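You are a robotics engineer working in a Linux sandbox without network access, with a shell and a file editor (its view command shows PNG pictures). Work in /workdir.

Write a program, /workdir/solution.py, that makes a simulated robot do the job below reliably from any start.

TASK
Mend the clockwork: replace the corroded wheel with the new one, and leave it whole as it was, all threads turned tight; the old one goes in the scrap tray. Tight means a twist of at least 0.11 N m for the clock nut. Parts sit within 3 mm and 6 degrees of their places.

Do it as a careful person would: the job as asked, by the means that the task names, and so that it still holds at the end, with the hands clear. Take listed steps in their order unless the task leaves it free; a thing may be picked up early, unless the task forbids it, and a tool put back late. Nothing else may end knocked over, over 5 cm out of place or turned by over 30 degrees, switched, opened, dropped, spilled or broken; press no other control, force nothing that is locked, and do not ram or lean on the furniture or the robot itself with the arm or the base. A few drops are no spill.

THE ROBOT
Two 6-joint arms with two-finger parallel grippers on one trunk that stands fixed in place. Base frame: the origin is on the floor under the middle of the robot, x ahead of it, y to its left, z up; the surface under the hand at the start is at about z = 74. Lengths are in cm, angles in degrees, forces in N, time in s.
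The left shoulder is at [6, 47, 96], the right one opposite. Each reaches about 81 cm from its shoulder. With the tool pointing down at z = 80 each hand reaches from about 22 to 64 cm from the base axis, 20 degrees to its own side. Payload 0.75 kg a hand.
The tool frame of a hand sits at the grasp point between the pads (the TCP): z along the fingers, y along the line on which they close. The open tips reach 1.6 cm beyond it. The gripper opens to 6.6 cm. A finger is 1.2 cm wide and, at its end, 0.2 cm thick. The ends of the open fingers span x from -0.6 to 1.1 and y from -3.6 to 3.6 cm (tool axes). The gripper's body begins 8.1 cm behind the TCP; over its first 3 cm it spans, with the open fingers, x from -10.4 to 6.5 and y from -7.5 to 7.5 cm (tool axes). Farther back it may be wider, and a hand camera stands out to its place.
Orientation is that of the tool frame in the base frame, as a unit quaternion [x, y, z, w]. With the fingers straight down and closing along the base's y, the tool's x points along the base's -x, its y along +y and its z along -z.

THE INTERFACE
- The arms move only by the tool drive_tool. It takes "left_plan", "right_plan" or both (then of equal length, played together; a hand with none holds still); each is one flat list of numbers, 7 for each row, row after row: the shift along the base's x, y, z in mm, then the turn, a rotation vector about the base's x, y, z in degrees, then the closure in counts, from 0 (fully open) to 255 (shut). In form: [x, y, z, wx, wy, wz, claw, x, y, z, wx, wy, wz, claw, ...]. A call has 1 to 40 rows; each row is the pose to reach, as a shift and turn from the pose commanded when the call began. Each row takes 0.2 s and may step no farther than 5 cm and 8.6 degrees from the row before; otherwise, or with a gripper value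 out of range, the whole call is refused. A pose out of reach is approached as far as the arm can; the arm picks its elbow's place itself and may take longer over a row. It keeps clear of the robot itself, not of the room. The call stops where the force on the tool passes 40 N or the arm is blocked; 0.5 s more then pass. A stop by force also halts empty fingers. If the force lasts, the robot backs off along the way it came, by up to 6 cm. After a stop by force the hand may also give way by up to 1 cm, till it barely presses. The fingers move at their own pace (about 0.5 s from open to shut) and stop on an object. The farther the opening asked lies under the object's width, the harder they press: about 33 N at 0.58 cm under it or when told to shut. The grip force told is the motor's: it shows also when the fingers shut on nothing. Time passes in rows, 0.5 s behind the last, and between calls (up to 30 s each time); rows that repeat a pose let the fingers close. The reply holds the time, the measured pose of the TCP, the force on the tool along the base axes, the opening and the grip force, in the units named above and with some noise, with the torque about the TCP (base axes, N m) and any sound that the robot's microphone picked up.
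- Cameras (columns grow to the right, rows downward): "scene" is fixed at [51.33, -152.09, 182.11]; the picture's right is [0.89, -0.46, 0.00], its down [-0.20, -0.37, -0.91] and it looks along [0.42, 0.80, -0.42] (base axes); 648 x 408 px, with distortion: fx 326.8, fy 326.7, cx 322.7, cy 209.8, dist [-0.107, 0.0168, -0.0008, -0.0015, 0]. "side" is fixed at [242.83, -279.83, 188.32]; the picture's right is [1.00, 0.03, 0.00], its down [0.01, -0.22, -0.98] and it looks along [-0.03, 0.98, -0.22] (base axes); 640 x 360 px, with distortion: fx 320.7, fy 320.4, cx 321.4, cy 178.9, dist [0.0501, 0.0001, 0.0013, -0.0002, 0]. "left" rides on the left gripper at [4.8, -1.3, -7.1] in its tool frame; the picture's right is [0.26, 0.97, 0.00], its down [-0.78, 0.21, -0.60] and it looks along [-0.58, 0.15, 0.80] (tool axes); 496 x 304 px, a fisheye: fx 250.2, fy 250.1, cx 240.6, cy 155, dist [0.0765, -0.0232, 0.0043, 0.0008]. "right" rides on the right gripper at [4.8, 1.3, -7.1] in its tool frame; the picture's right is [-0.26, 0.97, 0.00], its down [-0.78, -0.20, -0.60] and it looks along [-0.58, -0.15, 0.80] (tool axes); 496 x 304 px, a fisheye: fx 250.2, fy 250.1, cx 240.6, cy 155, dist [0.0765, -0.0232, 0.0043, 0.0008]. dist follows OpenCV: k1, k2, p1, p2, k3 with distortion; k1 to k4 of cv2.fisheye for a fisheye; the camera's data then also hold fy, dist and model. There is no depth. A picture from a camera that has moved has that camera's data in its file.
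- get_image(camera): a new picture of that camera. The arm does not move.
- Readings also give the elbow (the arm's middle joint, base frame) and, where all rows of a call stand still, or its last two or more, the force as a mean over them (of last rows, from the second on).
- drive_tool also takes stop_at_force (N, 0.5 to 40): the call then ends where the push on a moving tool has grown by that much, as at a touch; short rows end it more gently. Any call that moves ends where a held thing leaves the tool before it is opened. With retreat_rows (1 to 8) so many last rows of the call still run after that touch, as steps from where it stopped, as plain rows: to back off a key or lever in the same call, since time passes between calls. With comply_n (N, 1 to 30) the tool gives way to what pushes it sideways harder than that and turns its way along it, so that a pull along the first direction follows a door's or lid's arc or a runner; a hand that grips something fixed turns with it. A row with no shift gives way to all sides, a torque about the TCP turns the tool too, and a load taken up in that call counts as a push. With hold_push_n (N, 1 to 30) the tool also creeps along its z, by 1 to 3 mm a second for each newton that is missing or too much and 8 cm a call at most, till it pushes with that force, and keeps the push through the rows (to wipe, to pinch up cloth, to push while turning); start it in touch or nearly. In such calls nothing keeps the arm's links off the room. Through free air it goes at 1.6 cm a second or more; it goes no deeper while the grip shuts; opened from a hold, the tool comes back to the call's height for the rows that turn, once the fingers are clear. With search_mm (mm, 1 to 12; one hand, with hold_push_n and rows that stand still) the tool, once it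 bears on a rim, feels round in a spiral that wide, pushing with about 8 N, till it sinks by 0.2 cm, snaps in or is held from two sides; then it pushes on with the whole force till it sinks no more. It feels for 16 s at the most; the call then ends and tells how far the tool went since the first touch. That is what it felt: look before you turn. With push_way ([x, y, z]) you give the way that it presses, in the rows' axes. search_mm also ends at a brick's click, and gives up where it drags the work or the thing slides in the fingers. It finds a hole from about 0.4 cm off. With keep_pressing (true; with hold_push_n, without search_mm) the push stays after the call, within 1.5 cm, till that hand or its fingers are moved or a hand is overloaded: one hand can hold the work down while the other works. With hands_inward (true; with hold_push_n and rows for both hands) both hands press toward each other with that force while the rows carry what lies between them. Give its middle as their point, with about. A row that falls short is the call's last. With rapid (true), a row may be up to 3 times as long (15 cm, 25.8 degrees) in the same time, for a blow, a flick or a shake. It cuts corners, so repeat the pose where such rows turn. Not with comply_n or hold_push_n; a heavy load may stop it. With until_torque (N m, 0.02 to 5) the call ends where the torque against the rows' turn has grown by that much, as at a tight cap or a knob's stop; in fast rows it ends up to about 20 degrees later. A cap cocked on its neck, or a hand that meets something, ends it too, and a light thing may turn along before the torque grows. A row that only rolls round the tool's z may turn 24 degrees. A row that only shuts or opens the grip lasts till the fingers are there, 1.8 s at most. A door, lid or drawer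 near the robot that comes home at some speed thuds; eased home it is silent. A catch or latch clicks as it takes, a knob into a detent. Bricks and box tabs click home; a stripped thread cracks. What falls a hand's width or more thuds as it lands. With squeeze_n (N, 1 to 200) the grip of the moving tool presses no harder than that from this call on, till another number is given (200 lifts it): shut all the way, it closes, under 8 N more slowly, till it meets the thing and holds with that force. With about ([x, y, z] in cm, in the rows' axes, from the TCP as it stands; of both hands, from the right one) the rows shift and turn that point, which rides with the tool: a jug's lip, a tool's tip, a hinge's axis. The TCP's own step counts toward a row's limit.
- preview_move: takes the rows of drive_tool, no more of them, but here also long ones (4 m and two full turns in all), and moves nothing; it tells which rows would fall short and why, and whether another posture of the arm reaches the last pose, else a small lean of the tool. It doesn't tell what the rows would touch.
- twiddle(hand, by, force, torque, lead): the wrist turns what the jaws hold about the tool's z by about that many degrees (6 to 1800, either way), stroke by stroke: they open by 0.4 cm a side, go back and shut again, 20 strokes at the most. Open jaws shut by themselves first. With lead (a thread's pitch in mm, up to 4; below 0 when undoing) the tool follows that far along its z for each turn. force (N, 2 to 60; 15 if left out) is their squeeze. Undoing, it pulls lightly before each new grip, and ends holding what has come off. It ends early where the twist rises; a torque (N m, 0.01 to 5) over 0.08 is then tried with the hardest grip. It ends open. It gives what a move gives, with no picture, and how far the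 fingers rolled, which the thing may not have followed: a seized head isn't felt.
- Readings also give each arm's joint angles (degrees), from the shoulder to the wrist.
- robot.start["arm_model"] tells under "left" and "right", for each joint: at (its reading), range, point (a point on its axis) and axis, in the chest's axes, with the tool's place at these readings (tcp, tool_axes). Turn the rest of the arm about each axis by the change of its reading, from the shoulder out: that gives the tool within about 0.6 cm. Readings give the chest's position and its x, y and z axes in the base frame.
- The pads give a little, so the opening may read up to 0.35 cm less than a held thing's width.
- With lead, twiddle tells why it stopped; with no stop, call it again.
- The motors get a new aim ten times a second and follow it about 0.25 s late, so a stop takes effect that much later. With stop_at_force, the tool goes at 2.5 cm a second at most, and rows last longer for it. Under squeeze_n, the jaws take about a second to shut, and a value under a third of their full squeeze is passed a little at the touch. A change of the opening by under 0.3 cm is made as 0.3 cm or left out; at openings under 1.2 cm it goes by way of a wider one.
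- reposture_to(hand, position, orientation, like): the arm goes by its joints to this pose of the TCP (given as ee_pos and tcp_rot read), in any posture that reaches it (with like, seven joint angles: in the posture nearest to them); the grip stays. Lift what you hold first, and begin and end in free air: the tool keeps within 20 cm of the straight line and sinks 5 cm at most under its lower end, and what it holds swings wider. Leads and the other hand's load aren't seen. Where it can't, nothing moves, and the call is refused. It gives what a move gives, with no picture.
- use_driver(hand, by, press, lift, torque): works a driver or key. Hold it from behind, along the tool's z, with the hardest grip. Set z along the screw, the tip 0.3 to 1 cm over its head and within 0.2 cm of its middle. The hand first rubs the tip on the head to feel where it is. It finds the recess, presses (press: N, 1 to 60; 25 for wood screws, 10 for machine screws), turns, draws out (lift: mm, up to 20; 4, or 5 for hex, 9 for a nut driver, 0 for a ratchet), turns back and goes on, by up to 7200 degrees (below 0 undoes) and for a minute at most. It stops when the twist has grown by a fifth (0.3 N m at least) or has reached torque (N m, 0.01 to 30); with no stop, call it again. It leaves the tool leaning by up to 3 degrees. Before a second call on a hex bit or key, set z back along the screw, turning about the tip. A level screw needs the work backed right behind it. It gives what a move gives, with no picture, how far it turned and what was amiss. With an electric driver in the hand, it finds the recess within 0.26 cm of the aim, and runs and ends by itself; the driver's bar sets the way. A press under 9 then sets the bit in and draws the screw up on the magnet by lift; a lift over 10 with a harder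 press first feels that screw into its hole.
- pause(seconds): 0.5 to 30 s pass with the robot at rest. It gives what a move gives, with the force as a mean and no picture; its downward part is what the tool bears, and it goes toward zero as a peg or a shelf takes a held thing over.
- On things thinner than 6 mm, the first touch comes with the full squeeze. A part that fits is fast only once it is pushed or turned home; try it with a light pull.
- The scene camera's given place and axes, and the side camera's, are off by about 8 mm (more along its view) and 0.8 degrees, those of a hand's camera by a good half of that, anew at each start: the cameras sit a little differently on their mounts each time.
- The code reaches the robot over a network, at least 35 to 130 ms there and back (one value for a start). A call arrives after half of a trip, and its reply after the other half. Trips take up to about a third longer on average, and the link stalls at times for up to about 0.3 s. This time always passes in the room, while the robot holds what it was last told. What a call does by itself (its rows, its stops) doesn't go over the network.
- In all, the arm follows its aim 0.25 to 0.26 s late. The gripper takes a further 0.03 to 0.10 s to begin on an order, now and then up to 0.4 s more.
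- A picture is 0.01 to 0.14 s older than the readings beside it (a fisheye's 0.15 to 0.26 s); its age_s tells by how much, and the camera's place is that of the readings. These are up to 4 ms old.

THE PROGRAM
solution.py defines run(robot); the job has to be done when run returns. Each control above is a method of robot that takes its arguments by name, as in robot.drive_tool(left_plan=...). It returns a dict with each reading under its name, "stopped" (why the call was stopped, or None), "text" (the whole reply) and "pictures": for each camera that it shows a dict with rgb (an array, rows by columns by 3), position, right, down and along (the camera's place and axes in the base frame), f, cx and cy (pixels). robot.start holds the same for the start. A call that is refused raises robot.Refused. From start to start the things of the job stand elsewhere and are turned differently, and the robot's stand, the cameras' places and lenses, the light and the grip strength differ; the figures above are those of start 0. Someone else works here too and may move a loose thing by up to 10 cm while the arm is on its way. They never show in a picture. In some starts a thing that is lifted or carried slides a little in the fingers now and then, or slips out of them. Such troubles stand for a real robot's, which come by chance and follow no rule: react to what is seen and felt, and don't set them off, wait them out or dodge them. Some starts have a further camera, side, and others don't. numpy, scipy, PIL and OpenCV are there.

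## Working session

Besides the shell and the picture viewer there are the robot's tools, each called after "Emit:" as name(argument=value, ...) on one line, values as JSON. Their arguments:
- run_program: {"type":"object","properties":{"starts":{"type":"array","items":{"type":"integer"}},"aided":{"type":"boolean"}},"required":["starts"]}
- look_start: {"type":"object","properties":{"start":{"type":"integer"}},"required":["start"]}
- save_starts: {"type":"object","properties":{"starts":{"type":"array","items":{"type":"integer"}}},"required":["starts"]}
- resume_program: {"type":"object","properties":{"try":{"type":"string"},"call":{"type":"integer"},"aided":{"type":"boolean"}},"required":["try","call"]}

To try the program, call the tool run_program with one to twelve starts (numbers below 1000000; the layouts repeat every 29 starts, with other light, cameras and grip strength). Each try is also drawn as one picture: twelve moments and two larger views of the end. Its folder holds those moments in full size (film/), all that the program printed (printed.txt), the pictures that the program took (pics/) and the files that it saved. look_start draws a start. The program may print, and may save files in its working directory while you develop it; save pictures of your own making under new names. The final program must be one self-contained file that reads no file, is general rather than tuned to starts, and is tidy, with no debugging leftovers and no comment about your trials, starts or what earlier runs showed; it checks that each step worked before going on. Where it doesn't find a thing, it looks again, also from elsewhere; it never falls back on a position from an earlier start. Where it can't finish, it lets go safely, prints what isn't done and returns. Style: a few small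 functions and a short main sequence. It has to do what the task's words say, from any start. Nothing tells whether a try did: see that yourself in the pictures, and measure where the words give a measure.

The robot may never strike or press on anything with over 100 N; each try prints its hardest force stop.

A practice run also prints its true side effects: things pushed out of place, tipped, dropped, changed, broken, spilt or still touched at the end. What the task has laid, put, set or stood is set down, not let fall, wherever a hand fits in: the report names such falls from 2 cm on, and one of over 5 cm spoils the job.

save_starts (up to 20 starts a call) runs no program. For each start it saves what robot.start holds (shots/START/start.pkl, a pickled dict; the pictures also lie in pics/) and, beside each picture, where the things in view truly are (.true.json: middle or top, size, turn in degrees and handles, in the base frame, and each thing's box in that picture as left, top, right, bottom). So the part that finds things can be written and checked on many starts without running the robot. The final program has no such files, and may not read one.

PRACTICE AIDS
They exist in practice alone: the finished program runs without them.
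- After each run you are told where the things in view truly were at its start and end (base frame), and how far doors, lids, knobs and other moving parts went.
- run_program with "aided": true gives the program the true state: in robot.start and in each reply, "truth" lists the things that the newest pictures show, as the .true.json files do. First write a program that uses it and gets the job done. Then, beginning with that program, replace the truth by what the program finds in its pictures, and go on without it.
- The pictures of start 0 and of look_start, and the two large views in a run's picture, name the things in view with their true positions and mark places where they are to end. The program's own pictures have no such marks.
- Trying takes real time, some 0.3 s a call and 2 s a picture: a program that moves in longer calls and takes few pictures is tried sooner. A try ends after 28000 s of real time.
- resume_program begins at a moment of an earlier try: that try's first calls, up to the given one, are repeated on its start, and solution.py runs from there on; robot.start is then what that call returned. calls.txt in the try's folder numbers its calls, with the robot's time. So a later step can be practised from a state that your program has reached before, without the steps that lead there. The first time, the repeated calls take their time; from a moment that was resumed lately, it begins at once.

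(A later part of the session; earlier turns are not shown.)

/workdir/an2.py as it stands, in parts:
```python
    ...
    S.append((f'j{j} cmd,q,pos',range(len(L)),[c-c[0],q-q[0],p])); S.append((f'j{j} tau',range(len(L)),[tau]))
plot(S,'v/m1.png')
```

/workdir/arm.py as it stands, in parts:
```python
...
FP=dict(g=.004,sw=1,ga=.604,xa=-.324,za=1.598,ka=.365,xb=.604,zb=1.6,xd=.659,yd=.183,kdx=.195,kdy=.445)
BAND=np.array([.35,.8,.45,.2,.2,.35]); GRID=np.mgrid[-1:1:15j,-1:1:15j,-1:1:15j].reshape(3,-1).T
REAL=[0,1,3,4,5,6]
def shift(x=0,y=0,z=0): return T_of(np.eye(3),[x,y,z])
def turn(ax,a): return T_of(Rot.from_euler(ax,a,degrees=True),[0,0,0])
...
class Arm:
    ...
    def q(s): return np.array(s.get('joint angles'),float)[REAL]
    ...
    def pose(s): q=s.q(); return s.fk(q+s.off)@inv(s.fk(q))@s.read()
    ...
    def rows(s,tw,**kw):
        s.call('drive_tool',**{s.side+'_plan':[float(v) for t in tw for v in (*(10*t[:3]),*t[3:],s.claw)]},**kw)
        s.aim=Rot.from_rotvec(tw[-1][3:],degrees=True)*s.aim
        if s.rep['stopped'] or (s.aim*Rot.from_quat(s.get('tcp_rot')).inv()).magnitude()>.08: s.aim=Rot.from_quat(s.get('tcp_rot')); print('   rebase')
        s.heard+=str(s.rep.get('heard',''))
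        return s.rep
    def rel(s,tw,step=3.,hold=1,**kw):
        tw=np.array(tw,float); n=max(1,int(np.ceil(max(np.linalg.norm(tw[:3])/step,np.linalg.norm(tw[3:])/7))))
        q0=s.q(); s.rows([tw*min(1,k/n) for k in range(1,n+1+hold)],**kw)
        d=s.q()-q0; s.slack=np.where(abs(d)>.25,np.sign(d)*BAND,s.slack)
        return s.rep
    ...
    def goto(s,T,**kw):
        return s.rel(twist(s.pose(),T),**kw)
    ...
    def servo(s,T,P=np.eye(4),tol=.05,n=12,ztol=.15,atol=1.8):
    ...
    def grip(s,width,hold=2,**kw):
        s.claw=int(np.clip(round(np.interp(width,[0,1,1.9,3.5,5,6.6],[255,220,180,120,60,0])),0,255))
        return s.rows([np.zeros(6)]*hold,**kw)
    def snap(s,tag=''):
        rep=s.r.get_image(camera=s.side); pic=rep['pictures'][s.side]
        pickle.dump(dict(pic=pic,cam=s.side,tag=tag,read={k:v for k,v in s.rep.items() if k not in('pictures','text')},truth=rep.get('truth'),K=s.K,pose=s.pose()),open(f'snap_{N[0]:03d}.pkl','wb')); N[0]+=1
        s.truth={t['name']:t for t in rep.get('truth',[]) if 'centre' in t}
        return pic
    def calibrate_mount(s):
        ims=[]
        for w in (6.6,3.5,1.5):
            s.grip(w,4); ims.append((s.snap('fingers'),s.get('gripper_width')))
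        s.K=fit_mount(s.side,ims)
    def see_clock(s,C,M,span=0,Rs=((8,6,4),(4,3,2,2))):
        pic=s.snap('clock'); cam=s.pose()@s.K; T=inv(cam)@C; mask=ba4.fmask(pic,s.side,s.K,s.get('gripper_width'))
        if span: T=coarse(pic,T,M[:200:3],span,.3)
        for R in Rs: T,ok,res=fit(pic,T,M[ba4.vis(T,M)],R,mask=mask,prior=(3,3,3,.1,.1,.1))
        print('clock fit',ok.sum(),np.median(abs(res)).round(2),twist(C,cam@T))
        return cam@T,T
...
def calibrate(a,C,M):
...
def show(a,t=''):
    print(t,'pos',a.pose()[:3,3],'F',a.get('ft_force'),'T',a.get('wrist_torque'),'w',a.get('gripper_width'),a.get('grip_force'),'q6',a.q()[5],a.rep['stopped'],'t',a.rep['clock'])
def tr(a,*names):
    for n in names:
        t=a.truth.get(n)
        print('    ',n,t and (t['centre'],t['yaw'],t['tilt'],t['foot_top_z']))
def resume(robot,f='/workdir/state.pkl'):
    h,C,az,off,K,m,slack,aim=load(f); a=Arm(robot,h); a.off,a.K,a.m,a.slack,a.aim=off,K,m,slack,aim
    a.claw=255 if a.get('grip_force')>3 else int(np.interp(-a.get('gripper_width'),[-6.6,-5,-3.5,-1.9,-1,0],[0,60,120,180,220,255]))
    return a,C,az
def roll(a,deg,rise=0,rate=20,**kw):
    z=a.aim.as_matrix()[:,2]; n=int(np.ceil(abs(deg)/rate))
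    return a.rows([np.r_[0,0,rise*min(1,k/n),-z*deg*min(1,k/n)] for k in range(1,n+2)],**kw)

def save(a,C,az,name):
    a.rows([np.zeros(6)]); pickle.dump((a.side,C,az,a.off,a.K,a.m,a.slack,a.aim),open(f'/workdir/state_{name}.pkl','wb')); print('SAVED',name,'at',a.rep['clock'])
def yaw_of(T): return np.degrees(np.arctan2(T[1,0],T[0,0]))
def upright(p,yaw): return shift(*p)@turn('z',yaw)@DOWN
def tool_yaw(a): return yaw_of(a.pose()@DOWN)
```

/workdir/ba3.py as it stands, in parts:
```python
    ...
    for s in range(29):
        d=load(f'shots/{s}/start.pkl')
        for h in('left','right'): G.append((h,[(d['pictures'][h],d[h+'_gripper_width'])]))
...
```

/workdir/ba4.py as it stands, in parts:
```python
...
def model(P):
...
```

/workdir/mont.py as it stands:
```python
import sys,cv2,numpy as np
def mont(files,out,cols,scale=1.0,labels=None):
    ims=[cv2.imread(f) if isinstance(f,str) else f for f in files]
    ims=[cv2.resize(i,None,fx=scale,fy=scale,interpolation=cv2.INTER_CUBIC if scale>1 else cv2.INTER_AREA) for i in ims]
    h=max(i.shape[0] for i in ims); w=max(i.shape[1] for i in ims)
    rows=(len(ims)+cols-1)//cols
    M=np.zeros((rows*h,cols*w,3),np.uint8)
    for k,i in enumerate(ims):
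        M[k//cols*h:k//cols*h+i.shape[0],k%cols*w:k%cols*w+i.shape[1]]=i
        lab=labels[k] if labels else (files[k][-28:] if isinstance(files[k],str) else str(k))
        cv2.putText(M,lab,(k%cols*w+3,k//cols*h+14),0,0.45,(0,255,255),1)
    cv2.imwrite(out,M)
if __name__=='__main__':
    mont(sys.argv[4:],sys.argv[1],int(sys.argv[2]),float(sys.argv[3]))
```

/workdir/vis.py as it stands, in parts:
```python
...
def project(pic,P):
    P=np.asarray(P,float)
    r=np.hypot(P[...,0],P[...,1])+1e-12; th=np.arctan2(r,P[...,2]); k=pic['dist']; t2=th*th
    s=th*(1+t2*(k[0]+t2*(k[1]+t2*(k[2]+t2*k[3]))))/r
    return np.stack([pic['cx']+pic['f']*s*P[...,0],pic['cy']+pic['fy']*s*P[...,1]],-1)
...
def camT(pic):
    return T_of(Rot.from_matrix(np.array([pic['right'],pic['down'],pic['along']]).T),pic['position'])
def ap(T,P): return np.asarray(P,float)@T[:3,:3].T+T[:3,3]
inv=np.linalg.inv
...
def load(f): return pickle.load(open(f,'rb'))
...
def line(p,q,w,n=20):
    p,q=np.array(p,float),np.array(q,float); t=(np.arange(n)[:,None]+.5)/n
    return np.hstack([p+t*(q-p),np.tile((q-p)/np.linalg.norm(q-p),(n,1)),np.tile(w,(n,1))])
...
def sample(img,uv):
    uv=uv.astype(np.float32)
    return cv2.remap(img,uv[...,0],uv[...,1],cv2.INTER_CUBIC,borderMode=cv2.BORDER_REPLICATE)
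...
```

Emit:
resume_program(try="013_start3", call=88)

```text
start 3: the program ran to its end; ended at 188 s after 81 calls; force stops 0; side effects: none; picture: runs/014_start3/film.png
truly, at the start (base frame, cm): clock movement middle [43.0, -9.1, 80.8], turned -108.0 degrees; hour wheel middle [43.0, -9.1, 83.3], turned -108.0 degrees; new wheel middle [37.1, 14.3, 74.9], turned -37.0 degrees; dial ring middle [43.6, -9.3, 83.2], turned -108.0 degrees; minute hand middle [46.1, -10.1, 85.8], turned -108.0 degrees; hour hand middle [45.2, -9.8, 84.7], turned -108.0 degrees; clock nut middle [43.0, -9.1, 87.1], turned -108.0 degrees; corroded wheel middle [41.1, -5.4, 81.7], turned -108.0 degrees; scrap tray top [52.0, -36.0, 74.4], turned -90.0 degrees; scrap tray middle [52.0, -36.0, 75.2], turned -90.0 degrees
truly, at the end (base frame, cm): clock movement middle [43.0, -9.1, 80.8], turned -108.0 degrees; hour wheel middle [43.0, -9.1, 83.3], turned -108.0 degrees; new wheel middle [37.1, 14.3, 74.9], turned -37.0 degrees; dial ring middle [43.6, -9.3, 83.2], turned -108.0 degrees; minute hand middle [46.2, -9.9, 85.8], turned -104.0 degrees; hour hand middle [45.2, -9.8, 84.7], turned -108.0 degrees; clock nut middle [43.0, -9.1, 87.4], turned 49.0 degrees; corroded wheel middle [41.1, -5.4, 81.7], turned -108.0 degrees; scrap tray top [52.0, -36.0, 74.4], turned -90.0 degrees; scrap tray middle [52.0, -36.0, 75.2], turned -90.0 degrees; leaflet middle [71.3, -25.0, 87.3], turned -92.0 degrees
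1.1/-1/0.4 0.8/2/0.6 0.3/-1/0.4
    e [-0.03  0.02 -0.34] d [-0.43  0.54 -0.4 ] pred [ 0.03  0.37  0.    0.02 -0.05  0.04] got [ 0.   0.  -0.2  0.  -0.1  0. ]
    e [-0.09 -0.06 -0.65] d [-0.28 -0.28 -0.2 ] pred [ 0.02  0.    1.26  0.   -1.17  0.06] got [ 0.1 -0.1  1.3  0.  -1.   0.1]
    e [ 0.11 -0.02 -0.27] d [ 0.57 -0.48 -0.49] pred [-0.1   0.    0.52  0.   -0.78 -0.08] got [-0.2  0.   0.8  0.  -0.9 -0.1]
    e [-0.02  0.1  -0.14] d [-0.49  0.54 -0.36] pred [ 0.08  0.    0.25  0.   -0.47  0.1 ] got [ 0.2  0.   0.4  0.  -0.6  0.2]
    e [ 0.09  0.01 -0.14] d [ 0.54 -0.44 -0.35] pred [-0.05  0.    0.27  0.   -0.52 -0.04] got [-0.1  0.   0.1  0.  -0.4 -0.1]
   glide 1.1/-4 1.1/-0 1.0/1 0.9/1 0.3/-1
   dq [-0.96 -3.19  4.53 -0.37 -1.08 17.08] got [-1.   -2.5   4.32 -0.77 -0.94 16.88] rev [ 0.   -0.7   0.   -0.38  0.    0.7 ]
    e [-0.12  0.12  0.51] d [-0.4   0.74  0.69] pred [ 0.18  0.   -0.98  0.    1.22  0.8 ] got [ 0.2  0.  -1.2  0.   1.5  0.8]
    e [ 0.04 -0.04 -0.09] d [ 0.34 -0.65 -0.27] pred [-0.06 -0.17  0.46  0.   -0.53 -0.01] got [ 0.  -0.1  0.5  0.  -0.7  0. ]
    e [-0.01 -0.05  0.08] d [-0.02 -0.06  0.08] pred [-0.03 -0.16  0.12  0.    0.   -0.03] got [-0.1 -0.2  0.1  0.   0.  -0.1]
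  servo 16.7/6/18.0 1.7/5/0.7 0.5/-1/1.0 0.5/1/0.8 0.4/-0/0.7
    e [-0.03  0.02 -0.29] d [-0.03  0.02 -0.41] pred [ 0.    0.    0.55  0.   -0.65  0.  ] got [ 0.   0.   0.4  0.  -0.5  0. ]
    e [-0.05  0.02 -0.36] d [-0.47  0.44 -0.5 ] pred [ 0.05  0.    0.69  0.   -0.81  0.13] got [ 0.1  0.   0.6  0.  -0.8  0.2]
    e [ 0.03 -0.04 -0.3 ] d [ 0.47 -0.48 -0.39] pred [-0.04  0.    0.58 -0.01 -0.71 -0.01] got [ 0.   0.   0.7  0.  -0.8  0. ]
    e [ 0.02 -0.01 -0.2 ] d [ 0.01 -0.02 -0.29] pred [-0.02  0.    0.38 -0.   -0.49  0.  ] got [-0.1  0.   0.6  0.  -0.5 -0.1]
    e [ 0.01  0.09 -0.19] d [-0.45  0.52 -0.51] pred [ 0.06  0.    0.36  0.   -0.68  0.09] got [ 0.1  0.   0.3  0.  -0.6  0.2]
   glide 0.5/-1 0.4/-0 0.2/1 0.9/1 0.3/-1
  servo 19.0/10/15.0 1.3/2/0.4 1.6/-2/0.2 0.9/-0/0.1 1.5/1/0.2 1.1/-1/0.3 1.2/-0/0.1 0.9/1/0.2 0.3/0/0.2
   glide 0.2/0 0.4/-0 0.4/-1 0.2/0 0.0/-0
  servo 17.8/17/35.6 1.3/6/0.7 0.2/-0/1.0
   glide 0.4/0 0.6/-0 0.6/0 1.1/-0 1.1/-1
  servo 16.6/8/13.7 3.1/2/0.3 1.9/-0/0.1 0.3/0/0.2
   glide 1.4/-1 0.8/0 0.7/1 1.4/-0 2.3/0
  servo 18.7/12/25.6 0.3/1/0.8
   glide 0.7/-1 0.8/0 0.6/-0 0.6/-0 0.6/-0
  servo 13.9/11/14.7 2.9/2/0.9 2.4/0/0.6 0.9/-1/0.8 0.8/-1/0.7 1.0/-1/0.7 0.5/1/0.9 0.7/1/1.0 0.4/-1/0.8
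   glide 1.1/0 0.8/1 0.4/-1 0.7/-1 1.4/1
```

```bash
cd /workdir; cat runs/014*/printed.txt
```

```text
    e [-0.05 -0.16  0.92] d [-0.06 -0.21  0.92] pred [-0.08 -0.77 -0.4   0.    1.11 -0.1 ] got [ 0.  -0.4 -0.2  0.   1.   0. ]
    e [0.11 0.01 0.45] d [ 0.1 -0.   0.4] pred [-0.08  0.   -0.88  0.    0.81 -0.11] got [-0.1  0.  -1.2  0.   1.   0. ]
    e [-0.   -0.06 -0.18] d [-0.15 -0.2  -0.59] pred [-0.04 -0.46  1.16  0.   -1.14  0.  ] got [ 0.  -0.4  1.3  0.  -1.3  0. ]
  servo 1.7/9/1.6 1.1/5/1.6 0.6/-2/1.7 0.1/1/1.7
    e [ 0.01  0.01 -0.1 ] d [-0.    0.01 -0.15] pred [ 0.    0.    0.19  0.   -0.25  0.  ] got [ 0.   0.   0.1  0.  -0.2  0. ]
    e [-0.01 -0.01 -0.3 ] d [-0.01 -0.01 -0.36] pred [ 0.    0.    0.58  0.   -0.65  0.  ] got [ 0.   0.   0.4  0.  -0.6  0. ]
    e [-0.04 -0.04 -0.33] d [-0.04 -0.04 -0.3 ] pred [ 0.    0.    0.63  0.   -0.6   0.  ] got [ 0.   0.   1.   0.  -0.8  0. ]
    e [ 0.04  0.08 -0.06] d [ 0.03  0.07 -0.31] pred [ 0.    0.    0.11  0.   -0.38  0.  ] got [ 0.   0.   0.1  0.  -0.4  0. ]
    e [-0.    0.02 -0.25] d [-0.02  0.02 -0.38] pred [ 0.    0.    0.48  0.   -0.63  0.  ] got [ 0.   0.   0.5  0.  -0.6  0. ]
   glide 0.2/-1 0.6/-1 0.9/2 0.2/-0 0.5/-1
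   dq [  0.9    0.3   -3.24   0.     4.18 -17.76] got [  0.64   0.39  -3.08   0.54   4.12 -17.36] rev [ 0.63  1.09 -0.9   0.    0.4  -0.2 ]
    e [-0.01  0.08  0.17] d [-0.01  0.08  0.17] pred [ 0.07  0.07 -0.46  0.    0.38  0.  ] got [ 0.   0.  -0.1  0.   0.2 -0.1]
    e [0.04 0.06 0.1 ] d [0.04 0.06 0.1 ] pred [ 0.01  0.16 -0.48  0.    0.32 -0.  ] got [ 0.1  0.  -0.6  0.   0.3  0. ]
    e [-0.02 -0.08 -0.2 ] d [-0.12 -0.23 -0.06] pred [ 0.    0.    0.39  0.   -0.24 -0.05] got [ 0.   0.   0.4  0.  -0.3  0.1]
    e [ 0.06 -0.04  0.01] d [ 0.49 -0.43 -0.01] pred [-0.07  0.    0.    0.   -0.02  0.  ] got [-0.2  0.   0.2  0.  -0.1 -0.8]
    e [-0.06  0.1   0.11] d [-0.39  0.69  0.03] pred [ 0.11  0.   -0.2   0.    0.14  0.09] got [ 0.2  0.1 -0.8  0.   0.4  0.1]
    e [-0.07 -0.1  -0.23] d [-0.2  -0.22  0.04] pred [ 0.    0.    0.45  0.   -0.16  0.02] got [ 0.  -0.1  0.7  0.  -0.4  0.1]
    e [ 0.08 -0.05  0.11] d [ 0.52 -0.52  0.19] pred [-0.1  -0.12  0.    0.    0.   -0.1 ] got [-0.1  0.   0.1  0.   0.1 -0.1]
    e [0.06 0.1  0.12] d [ 0.27  0.29 -0.46] pred [ 0.    0.   -0.26  0.    0.01  0.  ] got [ 0.   0.1 -0.5  0.   0.1  0. ]
    e [-0.09 -0.02 -0.03] d [-0.55  0.43  0.2 ] pred [0.05 0.   0.   0.01 0.23 0.04] got [ 0.   0.1 -0.2  0.   0.2  0. ]
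    e [-0.09 -0.06 -0.11] d [-0.21 -0.2   0.16] pred [0.02 0.   0.25 0.   0.   0.04] got [ 0.1 -0.1  0.6  0.  -0.3  0.1]
    e [ 0.08 -0.    0.2 ] d [ 0.68 -0.31  0.15] pred [-0.06  0.   -0.39  0.    0.31 -0.08] got [-0.1  0.1 -0.5  0.   0.5 -0.1]
  servo 8.6/14/18.7 0.8/2/0.7 0.7/1/0.6 0.9/-2/0.6 0.7/0/0.5 1.1/1/0.4 1.2/-2/0.3 0.9/1/0.4 1.1/1/0.6 1.0/-0/0.2 1.1/-1/0.4 0.8/2/0.6 0.3/-1/0.4
    e [-0.03  0.02 -0.34] d [-0.43  0.54 -0.4 ] pred [ 0.03  0.37  0.    0.02 -0.05  0.04] got [ 0.   0.  -0.2  0.  -0.1  0. ]
    e [-0.09 -0.06 -0.65] d [-0.28 -0.28 -0.2 ] pred [ 0.02  0.    1.26  0.   -1.17  0.06] got [ 0.1 -0.1  1.3  0.  -1.   0.1]
    e [ 0.11 -0.02 -0.27] d [ 0.57 -0.48 -0.49] pred [-0.1   0.    0.52  0.   -0.78 -0.08] got [-0.2  0.   0.8  0.  -0.9 -0.1]
    e [-0.02  0.1  -0.14] d [-0.49  0.54 -0.36] pred [ 0.08  0.    0.25  0.   -0.47  0.1 ] got [ 0.2  0.   0.4  0.  -0.6  0.2]
    e [ 0.09  0.01 -0.14] d [ 0.54 -0.44 -0.35] pred [-0.05  0.    0.27  0.   -0.52 -0.04] got [-0.1  0.   0.1  0.  -0.4 -0.1]
   glide 1.1/-4 1.1/-0 1.0/1 0.9/1 0.3/-1
   dq [-0.96 -3.19  4.53 -0.37 -1.08 17.08] got [-1.   -2.5   4.32 -0.77 -0.94 16.88] rev [ 0.   -0.7   0.   -0.38  0.    0.7 ]
    e [-0.12  0.12  0.51] d [-0.4   0.74  0.69] pred [ 0.18  0.   -0.98  0.    1.22  0.8 ] got [ 0.2  0.  -1.2  0.   1.5  0.8]
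    e [ 0.04 -0.04 -0.09] d [ 0.34 -0.65 -0.27] pred [-0.06 -0.17  0.46  0.   -0.53 -0.01] got [ 0.  -0.1  0.5  0.  -0.7  0. ]
    e [-0.01 -0.05  0.08] d [-0.02 -0.06  0.08] pred [-0.03 -0.16  0.12  0.    0.   -0.03] got [-0.1 -0.2  0.1  0.   0.  -0.1]
  servo 16.7/6/18.0 1.7/5/0.7 0.5/-1/1.0 0.5/1/0.8 0.4/-0/0.7
    e [-0.03  0.02 -0.29] d [-0.03  0.02 -0.41] pred [ 0.    0.    0.55  0.   -0.65  0.  ] got [ 0.   0.   0.4  0.  -0.5  0. ]
    e [-0.05  0.02 -0.36] d [-0.47  0.44 -0.5 ] pred [ 0.05  0.    0.69  0.   -0.81  0.13] got [ 0.1  0.   0.6  0.  -0.8  0.2]
    e [ 0.03 -0.04 -0.3 ] d [ 0.47 -0.48 -0.39] pred [-0.04  0.    0.58 -0.01 -0.71 -0.01] got [ 0.   0.   0.7  0.  -0.8  0. ]
    e [ 0.02 -0.01 -0.2 ] d [ 0.01 -0.02 -0.29] pred [-0.02  0.    0.38 -0.   -0.49  0.  ] got [-0.1  0.   0.6  0.  -0.5 -0.1]
    e [ 0.01  0.09 -0.19] d [-0.45  0.52 -0.51] pred [ 0.06  0.    0.36  0.   -0.68  0.09] got [ 0.1  0.   0.3  0.  -0.6  0.2]
   glide 0.5/-1 0.4/-0 0.2/1 0.9/1 0.3/-1
  servo 19.0/10/15.0 1.3/2/0.4 1.6/-2/0.2 0.9/-0/0.1 1.5/1/0.2 1.1/-1/0.3 1.2/-0/0.1 0.9/1/0.2 0.3/0/0.2
   glide 0.2/0 0.4/-0 0.4/-1 0.2/0 0.0/-0
  servo 17.8/17/35.6 1.3/6/0.7 0.2/-0/1.0
   glide 0.4/0 0.6/-0 0.6/0 1.1/-0 1.1/-1
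  servo 16.6/8/13.7 3.1/2/0.3 1.9/-0/0.1 0.3/0/0.2
   glide 1.4/-1 0.8/0 0.7/1 1.4/-0 2.3/0
  servo 18.7/12/25.6 0.3/1/0.8
   glide 0.7/-1 0.8/0 0.6/-0 0.6/-0 0.6/-0
  servo 13.9/11/14.7 2.9/2/0.9 2.4/0/0.6 0.9/-1/0.8 0.8/-1/0.7 1.0/-1/0.7 0.5/1/0.9 0.7/1/1.0 0.4/-1/0.8
   glide 1.1/0 0.8/1 0.4/-1 0.7/-1 1.4/1
```

```bash
cd /workdir && sed -i 's/BAND=np.array(\[.35,.8,.45,.2,.2,.35\])/BAND=np.array([.31,.8,.41,.2,.2,.35])/' arm.py && cat > solution.py <<'E'
import sys,time; sys.path.insert(0,'/workdir')
from arm import *
def run(robot):
    a,C,az=resume(robot,'/workdir/state_loose.pkl')
    for k in range(5,22):
        roll(a,a.q()[5]-165); a.servo(upright(ap(C,[0,0,14.35+k*.073]),tool_yaw(a)),tol=.12,ztol=.12)
        a.grip(0,3,squeeze_n=25)
        roll(a,330,.2); show(a,'turned'); a.snap('t'); tr(a,'clock nut')
        if a.heard: break
        a.grip(3.4,2)
    save(a,C,az,'loose2')
    for k in range(4):
        a.servo(shift(0,0,.6)@a.pose(),tol=.2,ztol=.2,n=1); show(a,'lift')
    a.snap('nut'); tr(a,'clock nut','minute hand','clock movement')
    roll(a,a.q()[5]); a.snap('nut'); tr(a,'clock nut','minute hand','clock movement')
    save(a,C,az,'nut')
E
```

```text
(no output)
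```

Emit:
resume_program(try="013_start3", call=80, aided=true)

```text
start 3: the program ran to its end; ended at 322 s after 116 calls; force stops 0; side effects: none; picture: runs/015_start3/film.png
truly, at the start (base frame, cm): clock movement middle [43.0, -9.1, 80.8], turned -108.0 degrees; hour wheel middle [43.0, -9.1, 83.3], turned -108.0 degrees; new wheel middle [37.1, 14.3, 74.9], turned -37.0 degrees; dial ring middle [43.6, -9.3, 83.2], turned -108.0 degrees; minute hand middle [46.1, -10.1, 85.8], turned -108.0 degrees; hour hand middle [45.2, -9.8, 84.7], turned -108.0 degrees; clock nut middle [43.0, -9.1, 87.1], turned -108.0 degrees; corroded wheel middle [41.1, -5.4, 81.7], turned -108.0 degrees; scrap tray top [52.0, -36.0, 74.4], turned -90.0 degrees; scrap tray middle [52.0, -36.0, 75.2], turned -90.0 degrees
truly, at the end (base frame, cm): clock movement middle [43.0, -9.1, 80.8], turned -108.0 degrees; hour wheel middle [43.0, -9.1, 83.3], turned -108.0 degrees; new wheel middle [37.1, 14.3, 74.9], turned -37.0 degrees; dial ring middle [43.6, -9.3, 83.2], turned -108.0 degrees; minute hand middle [46.1, -10.2, 85.8], turned -108.0 degrees; hour hand middle [45.2, -9.8, 84.7], turned -108.0 degrees; clock nut middle [43.0, -9.1, 87.6], turned 85.0 degrees; corroded wheel middle [41.1, -5.4, 81.7], turned -108.0 degrees; scrap tray top [52.0, -36.0, 74.4], turned -90.0 degrees; leaflet middle [71.3, -25.0, 87.3], turned -92.0 degrees; scrap tray middle [52.0, -36.0, 75.2], turned -90.0 degrees
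2.93 -8.24 89.48] F [-1.0, -1.0, 0.6] T [0.0, -0.05, -0.06] w 2.04 22.9 q6 -164.8 None t 229.9
     clock nut ([42.9, -9.1, 87.6], 102.0, 2, [86.8, 88.4])
  servo 1.0/-1/0.8
turned pos [42.85 -8.3  89.54] F [-1.3, -1.9, 0.9] T [0.01, -0.01, -0.08] w 2.07 23.0 q6 -164.7 None t 240.9
     clock nut ([42.9, -9.1, 87.6], 70.0, 2, [86.8, 88.4])
  servo 1.2/-1/1.1
turned pos [42.82 -8.32 89.62] F [-0.1, -0.8, -0.5] T [-0.09, -0.03, -0.08] w 2.0 23.4 q6 -165.0 None t 251.9
     clock nut ([43.0, -9.1, 87.6], 50.0, 3, [86.8, 88.4])
  servo 0.3/-1/0.9 0.7/-1/0.9
turned pos [42.55 -7.99 89.93] F [-0.4, 0.0, -0.3] T [0.07, 0.01, -0.05] w 0.0 17.8 q6 -164.9 None t 263.7
     clock nut ([43.0, -9.1, 87.6], 38.0, 0, [86.8, 88.3])
  servo 4.3/-3/1.0 5.2/-1/1.1 1.0/-0/1.1
turned pos [42.88 -8.29 89.64] F [-0.6, -0.9, -0.2] T [0.07, -0.1, -0.03] w 2.0 23.1 q6 -164.7 None t 276.3
     clock nut ([42.9, -9.1, 87.7], 10.0, 2, [86.9, 88.5])
  servo 1.3/-0/0.9 0.8/-1/0.8
turned pos [42.86 -8.39 89.74] F [0.5, 0.9, 0.5] T [0.02, 0.05, -0.04] w 0.0 17.7 q6 -165.4 None t 288.1
     clock nut ([43.0, -9.1, 87.6], 87.0, 0, [86.8, 88.3])
  servo 2.5/-0/0.6 2.9/-1/0.7 0.6/0/0.4
turned pos [42.85 -8.38 89.86] F [1.9, 3.6, -1.0] T [-0.05, 0.01, -0.03] w 0.0 18.1 q6 -165.1 None t 300.8
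     clock nut ([43.0, -9.1, 87.6], 85.0, 0, [86.8, 88.3])
  servo 1.3/-1/0.2 2.1/-1/0.7 0.5/-1/0.7
turned pos [42.6  -8.3  89.91] F [1.5, 3.2, -0.8] T [-0.06, 0.03, -0.03] w 0.0 18.2 q6 -164.2 None t 313.4
     clock nut ([43.0, -9.1, 87.6], 85.0, 0, [86.8, 88.3])
SAVED loose2 at 315.5
  servo 0.0/6/0.0 2.3/-2/0.3
lift pos [42.7  -8.08 90.74] F [-1.3, -1.3, -1.7] T [-0.01, -0.05, -0.07] w 3.4 0.1 q6 -164.4 None t 316.2
  servo 0.0/6/0.0 0.6/-0/0.1
lift pos [42.75 -8.04 91.35] F [-1.3, -1.9, -2.0] T [-0.01, -0.07, -0.07] w 3.4 0.0 q6 -164.5 None t 317.0
  servo 0.0/6/0.0 0.3/-2/0.1
lift pos [42.77 -8.01 92.11] F [-1.1, -1.3, -1.9] T [0.0, -0.04, -0.07] w 3.4 0.0 q6 -164.5 None t 317.8
  servo 0.0/6/0.0 1.2/-2/0.1
lift pos [42.84 -7.91 92.93] F [-1.2, -1.8, -2.4] T [0.0, -0.06, -0.04] w 3.4 0.1 q6 -164.6 None t 318.6
     clock nut ([43.0, -9.1, 87.6], 85.0, 0, [86.8, 88.3])
     minute hand ([46.1, -10.2, 85.8], -108.0, 2, [85.1, 86.4])
     clock movement ([43.0, -9.1, 80.8], -108.0, 0, [74.0, 87.6])
     clock nut ([43.0, -9.1, 87.6], 85.0, 0, [86.8, 88.3])
     minute hand ([46.1, -10.2, 85.8], -108.0, 2, [85.1, 86.4])
     clock movement ([43.0, -9.1, 80.8], -108.0, 0, [74.0, 87.6])
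SAVED nut at 322.1
```

```bash
cd /workdir; cat runs/015*/printed.txt | head -40; tail -3 runs/015*/calls.txt
```

```text
  servo 2.1/3/0.2 1.0/-1/0.6
turned pos [42.98 -8.22 88.96] F [-2.8, -2.8, -4.0] T [0.06, -0.04, -0.09] w 2.0 23.4 q6 -164.2 None t 120.6
     clock nut ([43.0, -9.1, 87.5], 16.0, 0, [86.7, 88.3])
  servo 3.9/-4/0.9 2.0/3/0.3 0.8/-1/0.5
turned pos [42.91 -8.2  89.17] F [-0.3, -1.0, -0.5] T [-0.03, -0.02, -0.06] w 2.04 23.3 q6 -165.1 None t 133.2
     clock nut ([43.0, -9.0, 87.8], -18.0, 0, [87.0, 88.5])
  servo 1.7/-4/0.6 0.2/0/0.5
turned pos [42.75 -8.33 88.85] F [4.3, 3.6, -0.2] T [-0.07, 0.04, -0.07] w 2.07 22.4 q6 -164.9 None t 145.0
     clock nut ([42.9, -9.1, 87.8], -45.0, 1, [87.0, 88.5])
  servo 1.7/2/0.3 0.5/-2/0.5 1.0/-1/0.8
turned pos [42.96 -8.32 89.12] F [-0.3, 0.7, 0.1] T [0.02, -0.04, -0.08] w 2.07 23.1 q6 -165.6 None t 157.6
     clock nut ([43.0, -9.2, 87.7], -73.0, 1, [86.9, 88.5])
  servo 1.4/-1/0.8 0.5/-1/0.7
turned pos [42.83 -8.31 89.06] F [0.6, 0.9, 0.9] T [-0.05, 0.02, -0.06] w 2.04 22.5 q6 -164.0 None t 169.3
     clock nut ([42.9, -9.1, 87.6], -103.0, 1, [86.8, 88.4])
  servo 1.6/0/0.5 0.8/0/0.6
turned pos [42.86 -8.32 89.08] F [-2.1, -0.7, 1.4] T [-0.04, 0.03, -0.04] w 2.0 23.4 q6 -165.7 None t 181.1
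     clock nut ([43.0, -9.1, 87.6], -133.0, 1, [86.8, 88.3])
  servo 1.6/-1/0.8 1.3/-1/0.8 1.0/-0/0.8
turned pos [42.84 -8.28 89.13] F [1.9, 0.8, 0.1] T [0.0, -0.04, -0.05] w 2.04 23.0 q6 -164.1 None t 193.7
     clock nut ([42.9, -9.1, 87.6], -164.0, 1, [86.8, 88.3])
  servo 1.5/-0/0.8 0.8/0/0.8
turned pos [42.84 -8.34 89.23] F [0.2, 1.9, -2.7] T [0.07, -0.11, -0.06] w 2.04 23.0 q6 -165.6 None t 205.5
     clock nut ([43.0, -9.2, 87.6], 164.0, 1, [86.8, 88.4])
  servo 1.3/-0/0.5 0.4/-0/0.7
turned pos [42.84 -8.29 89.4 ] F [1.4, 0.7, 0.5] T [-0.08, 0.0, -0.03] w 2.07 23.2 q6 -164.0 None t 217.3
     clock nut ([43.0, -9.1, 87.6], 133.0, 1, [86.8, 88.4])
  servo 1.6/-1/0.6 1.0/-1/0.6 1.1/-1/0.9
turned pos [42.93 -8.24 89.48] F [-1.0, -1.0, 0.6] T [0.0, -0.05, -0.06] w 2.04 22.9 q6 -164.8 None t 229.9
     clock nut ([42.9, -9.1, 87.6], 102.0, 2, [86.8, 88.4])
  servo 1.0/-1/0.8
turned pos [42.85 -8.3  89.54] F [-1.3, -1.9, 0.9] T [0.01, -0.01, -0.08] w 2.07 23.0 q6 -164.7 None t 240.9
     clock nut ([42.9, -9.1, 87.6], 70.0, 2, [86.8, 88.4])
  servo 1.2/-1/1.1
turned pos [42.82 -8.32 89.62] F [-0.1, -0.8, -0.5] T [-0.09, -0.03, -0.08] w 2.0 23.4 q6 -165.0 None t 251.9
     clock nut ([43.0, -9.1, 87.6], 50.0, 3, [86.8, 88.4])
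  servo 0.3/-1/0.9 0.7/-1/0.9
turned pos [42.55 -7.99 89.93] F [-0.4, 0.0, -0.3] T [0.07, 0.01, -0.05] w 0.0 17.8 q6 -164.9 None t 263.7
     clock nut ([43.0, -9.1, 87.6], 38.0, 0, [86.8, 88.3])
  servo 4.3/-3/1.0 5.2/-1/1.1 1.0/-0/1.1
194 321.3 s drive_tool
195 321.4 s get_image
196 322.1 s drive_tool
```

```bash
cd /workdir && cat > tab.py <<'E'
from vis import *
from mont import mont
import sys,json
def proj_any(pic,P):
    Q=ap(inv(camT(pic)),P)
    if pic.get('model')=='fisheye' or len(pic['dist'])==4: return project(pic,Q),Q[...,2]>.2*np.linalg.norm(Q,axis=-1)
    x,y=Q[...,0]/Q[...,2],Q[...,1]/Q[...,2]; k1,k2,p1,p2,k3=pic['dist']; r=x*x+y*y; s=1+r*(k1+r*(k2+r*k3))
    return np.stack([pic['cx']+pic['f']*(x*s+2*p1*x*y+p2*(r+2*x*x)),pic['cy']+pic['fy']*(y*s+p1*(r+2*y*y)+2*p2*x*y)],-1),(Q[...,2]>0)&(r<2)
if __name__=='__main__':
  ims=[]; ss=[int(a) for a in sys.argv[1:]]
  for s in ss:
    d=load(f'shots/{s}/start.pkl'); pic=d['pictures']['scene']; ppc=3
    X,Y=np.meshgrid(np.arange(90,10,-1/ppc),np.arange(80,-80,-1/ppc),indexing='ij')
    uv,ok=proj_any(pic,np.stack([X,Y,0*X+74],-1)); im=sample(pic['rgb'],uv)[...,::-1].copy(); im[~ok]=0
    for x in range(20,90,10): cv2.line(im,(0,(90-x)*ppc),(8,(90-x)*ppc),(0,0,255)); cv2.putText(im,str(x),(9,(90-x)*ppc+4),0,.35,(0,0,255))
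    for y in range(-70,80,10): cv2.line(im,((80-y)*ppc,232),((80-y)*ppc,240),(0,0,255)); cv2.putText(im,str(y),((80-y)*ppc-8,230),0,.3,(0,0,255))
    ims.append(im)
  mont(ims,'v/m1.png',4,1,[str(s) for s in ss])
E
python3 tab.py $(seq 0 28)
```

```text
(no output)
```

View /workdir/v/m1.png

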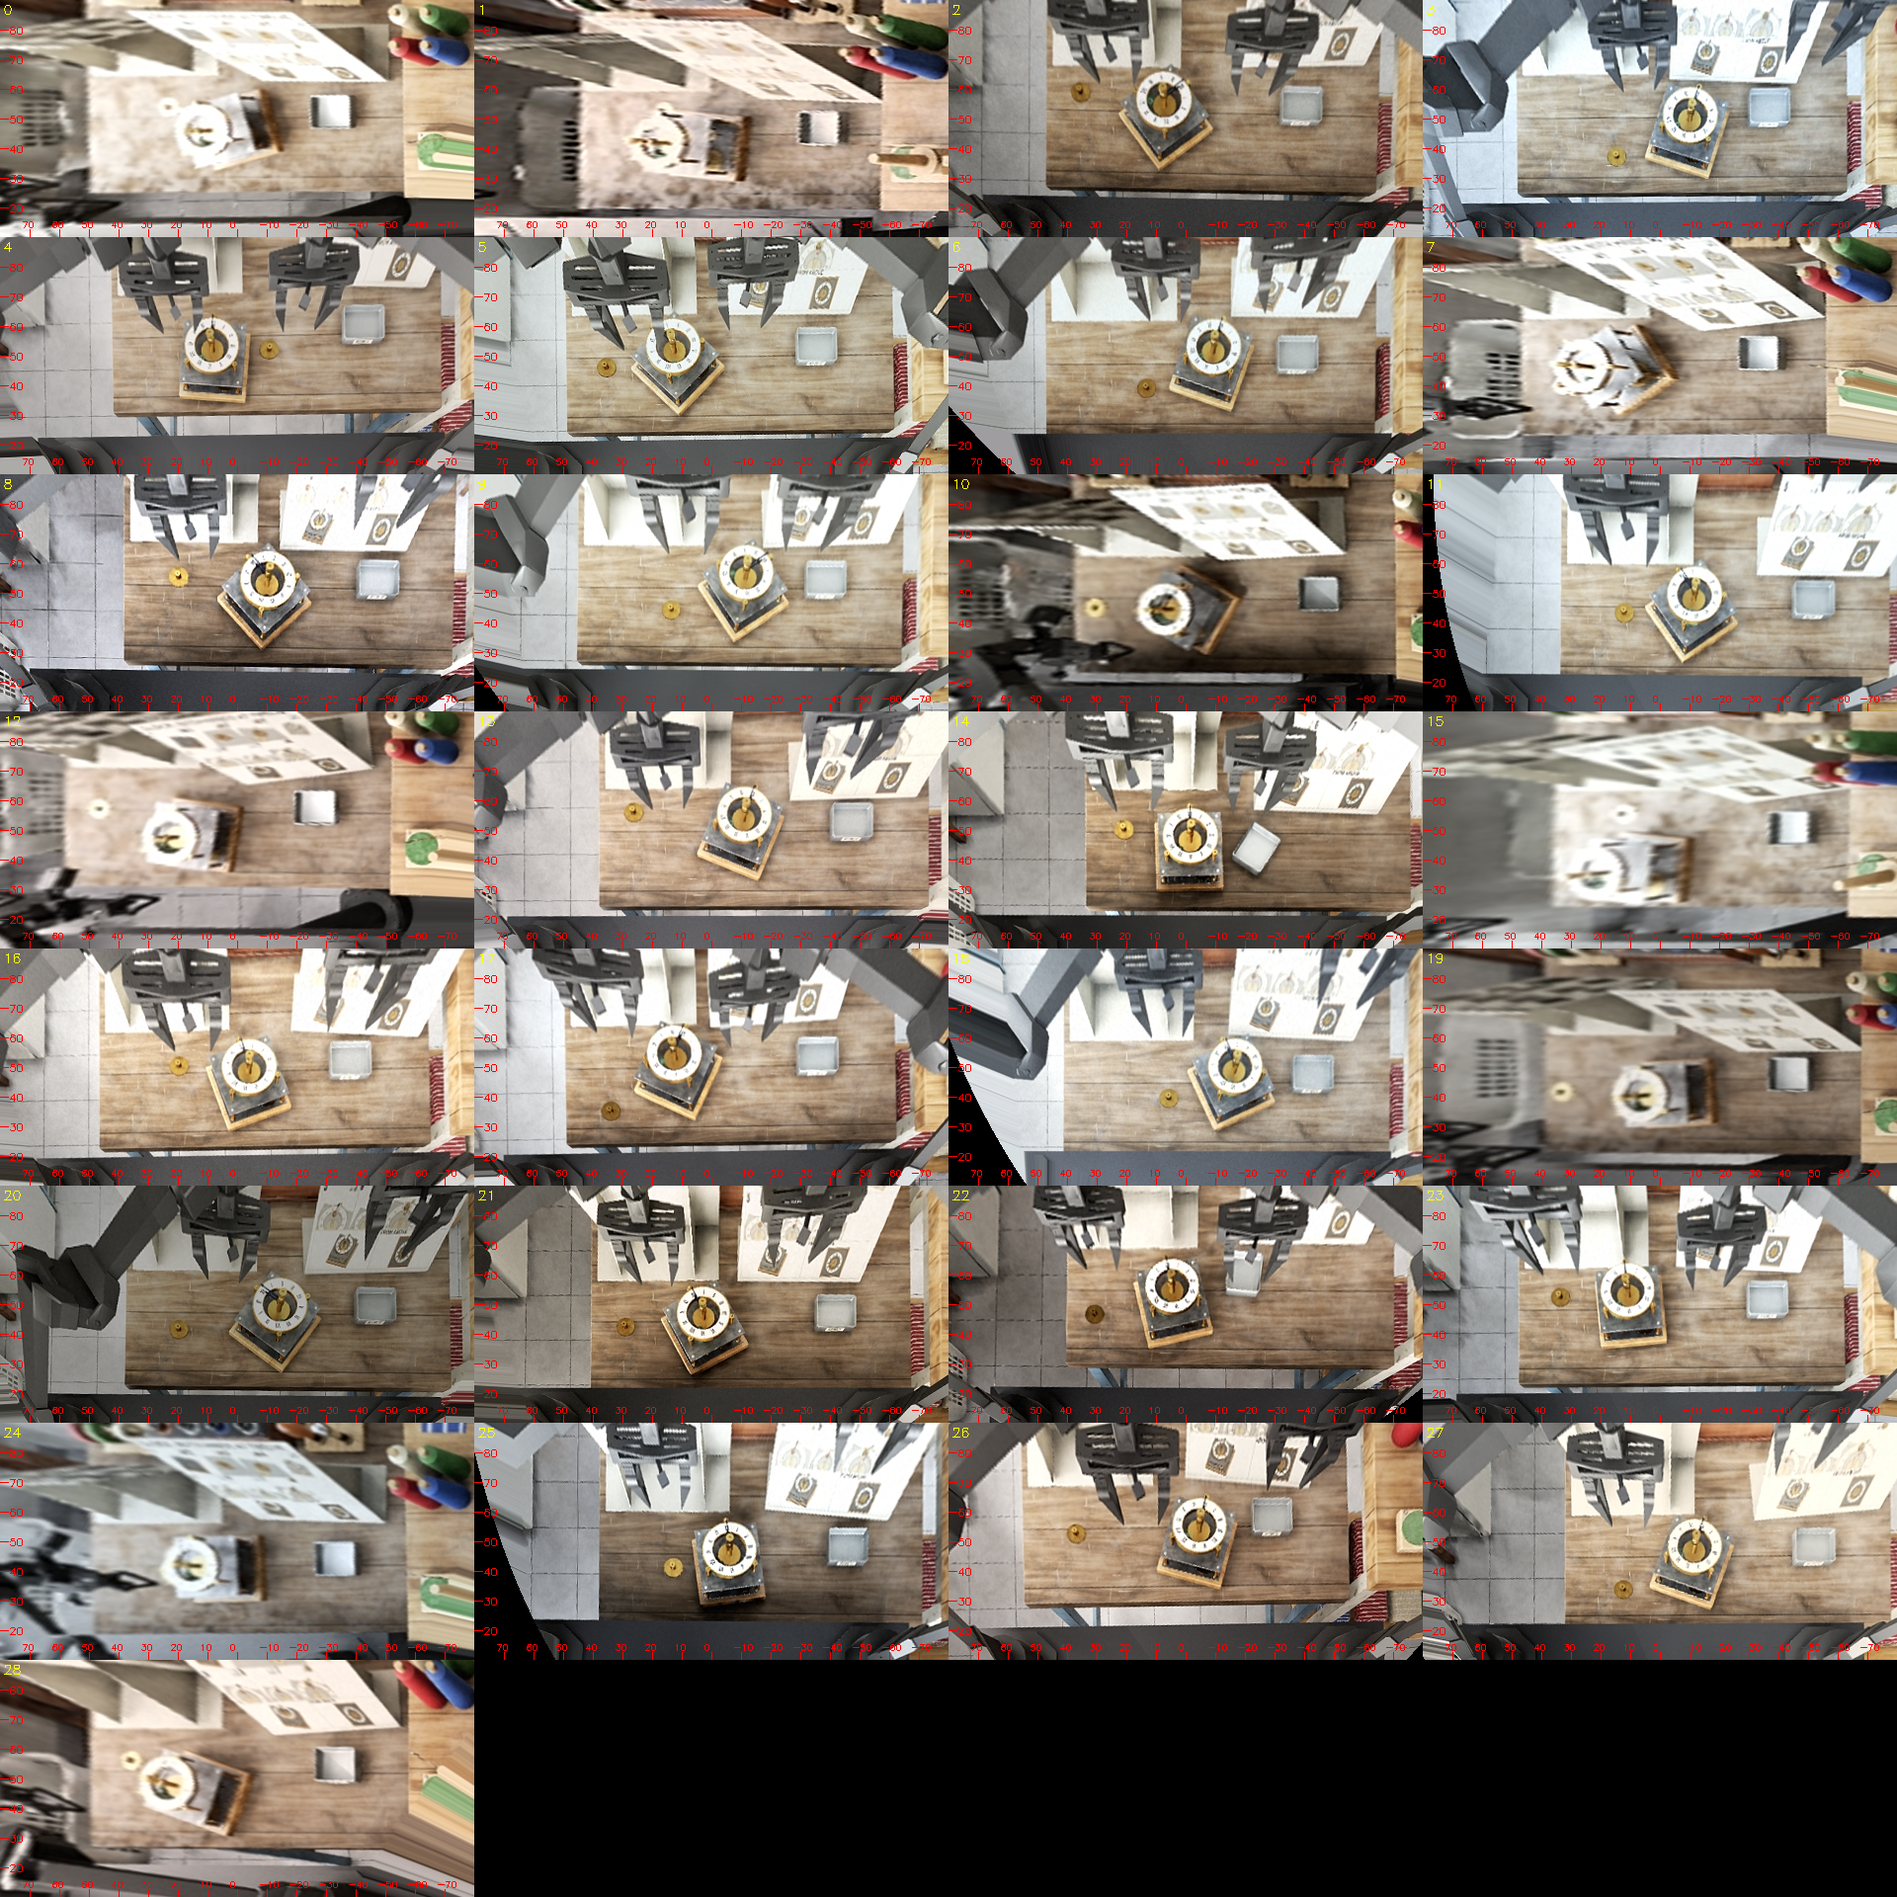

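```bash
cd /workdir && cat >> arm.py <<'E'
def lift(a,h,step=.8,**kw):
    z0=a.pose()[2,3]; a.rel([0,0,h,0,0,0],step=step,**kw); show(a,f'lift {a.pose()[2,3]-z0:.2f}')
def put(a,p,yaw,tip,name,opening=3.6):
    """tip: height of the fingertips above the part's foot"""
    a.goto(upright([*p,a.pose()[2,3]],yaw)); a.servo(upright([*p,74+tip+1.6+1.5],yaw),tol=.3,ztol=.3); a.snap('over table '+name); tr(a,name)
    T=upright([*p,74+tip+1.6+.5],yaw); a.servo(T,tol=.3,ztol=.15)
    for k in range(8):
        z=a.pose()[2,3]; a.rows([np.array([0,0,-.25,0,0,0])]); show(a,f'down {a.pose()[2,3]-z:.2f}')
        if a.pose()[2,3]<74+tip+1.6-.4 or k>2 and a.pose()[2,3]-z>-.05: break
    a.snap('down '+name); tr(a,name)
    a.grip(opening,3); show(a,'open'); lift(a,5); a.snap('parked '+name); tr(a,name)
    a.goto(upright([*p,94],yaw))
def bare_model(dial=True):
    M=ba4.model(ba4.P0); M=M[M[:,2]<13]
    return M if dial else M[M[:,2]<8]
E
cat > solution.py <<'E'
import sys,time; sys.path.insert(0,'/workdir')
from arm import *
def run(robot):
    T={t['name']:t for t in robot.start['truth'] if 'centre' in t}
    t=T['clock movement']; C=shift(*t['centre'][:2],74)@turn('z',t['yaw'])
    h,o,sg=('left','right',1) if C[1,3]>0 else ('right','left',-1)
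    b=Arm(robot,o); b.rel([-5,-sg*25,3,0,0,0])
    a=Arm(robot,h); a.calibrate_mount(); a.grip(6.6)
    M=ba4.model(ba4.P0)
    C,az=calibrate(a,C,M)
    a.grip(3.4)
    a.servo(upright(ap(C,[0,0,17]),az),tol=.3,ztol=.3); C,_=a.see_clock(C,M)
    for k in range(7):
        if k: a.grip(3.4,2)
        roll(a,a.q()[5]-165); a.servo(upright(ap(C,[0,0,14.35+k*.073]),tool_yaw(a)),tol=.15,ztol=.15)
        a.grip(0,3,squeeze_n=25)
        roll(a,330,.05); show(a,'turned')
    a.grip(3.4,2); roll(a,a.q()[5]); a.servo(upright(ap(C,[0,0,14.75]),tool_yaw(a)),tol=.1,ztol=.1); a.snap('nut pre'); a.grip(0,3)
    save(a,C,az,'loose')
    lift(a,3.5); a.snap('nut held'); tr(a,'clock nut','minute hand','clock movement'); lift(a,2)
    put(a,(46,-50),0,.35,'clock nut'); save(a,C,az,'nut')
    M=bare_model(); y=yaw_of(C)+90
    for name,tip,foot,spot in (('minute hand',11.65,11.3,(39,-54)),('hour hand',10.55,10.2,(31,-50))):
        a.goto(upright(ap(C,[0,0,20]),y)); a.servo(upright(ap(C,[0,0,17.5]),y),tol=.3,ztol=.3); C,_=a.see_clock(C,M)
        a.grip(3.2); a.servo(upright(ap(C,[0,0,tip+1.6]),y),tol=.08,ztol=.08); a.snap(name+' pre'); a.grip(0,3); show(a,'grip'); a.snap(name+' gripped'); tr(a,name)
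        for k in range(4): lift(a,.6)
        lift(a,4); a.snap(name+' held'); tr(a,name,'clock movement','hour wheel'); lift(a,2)
        put(a,spot,0,tip-foot,name); save(a,C,az,name[:4])
    a.goto(upright(ap(C,[0,0,20]),y)); a.servo(upright(ap(C,[0,0,17.5]),y),tol=.3,ztol=.3); C,_=a.see_clock(C,M); save(a,C,az,'hands')
E
```

```text
(no output)
```

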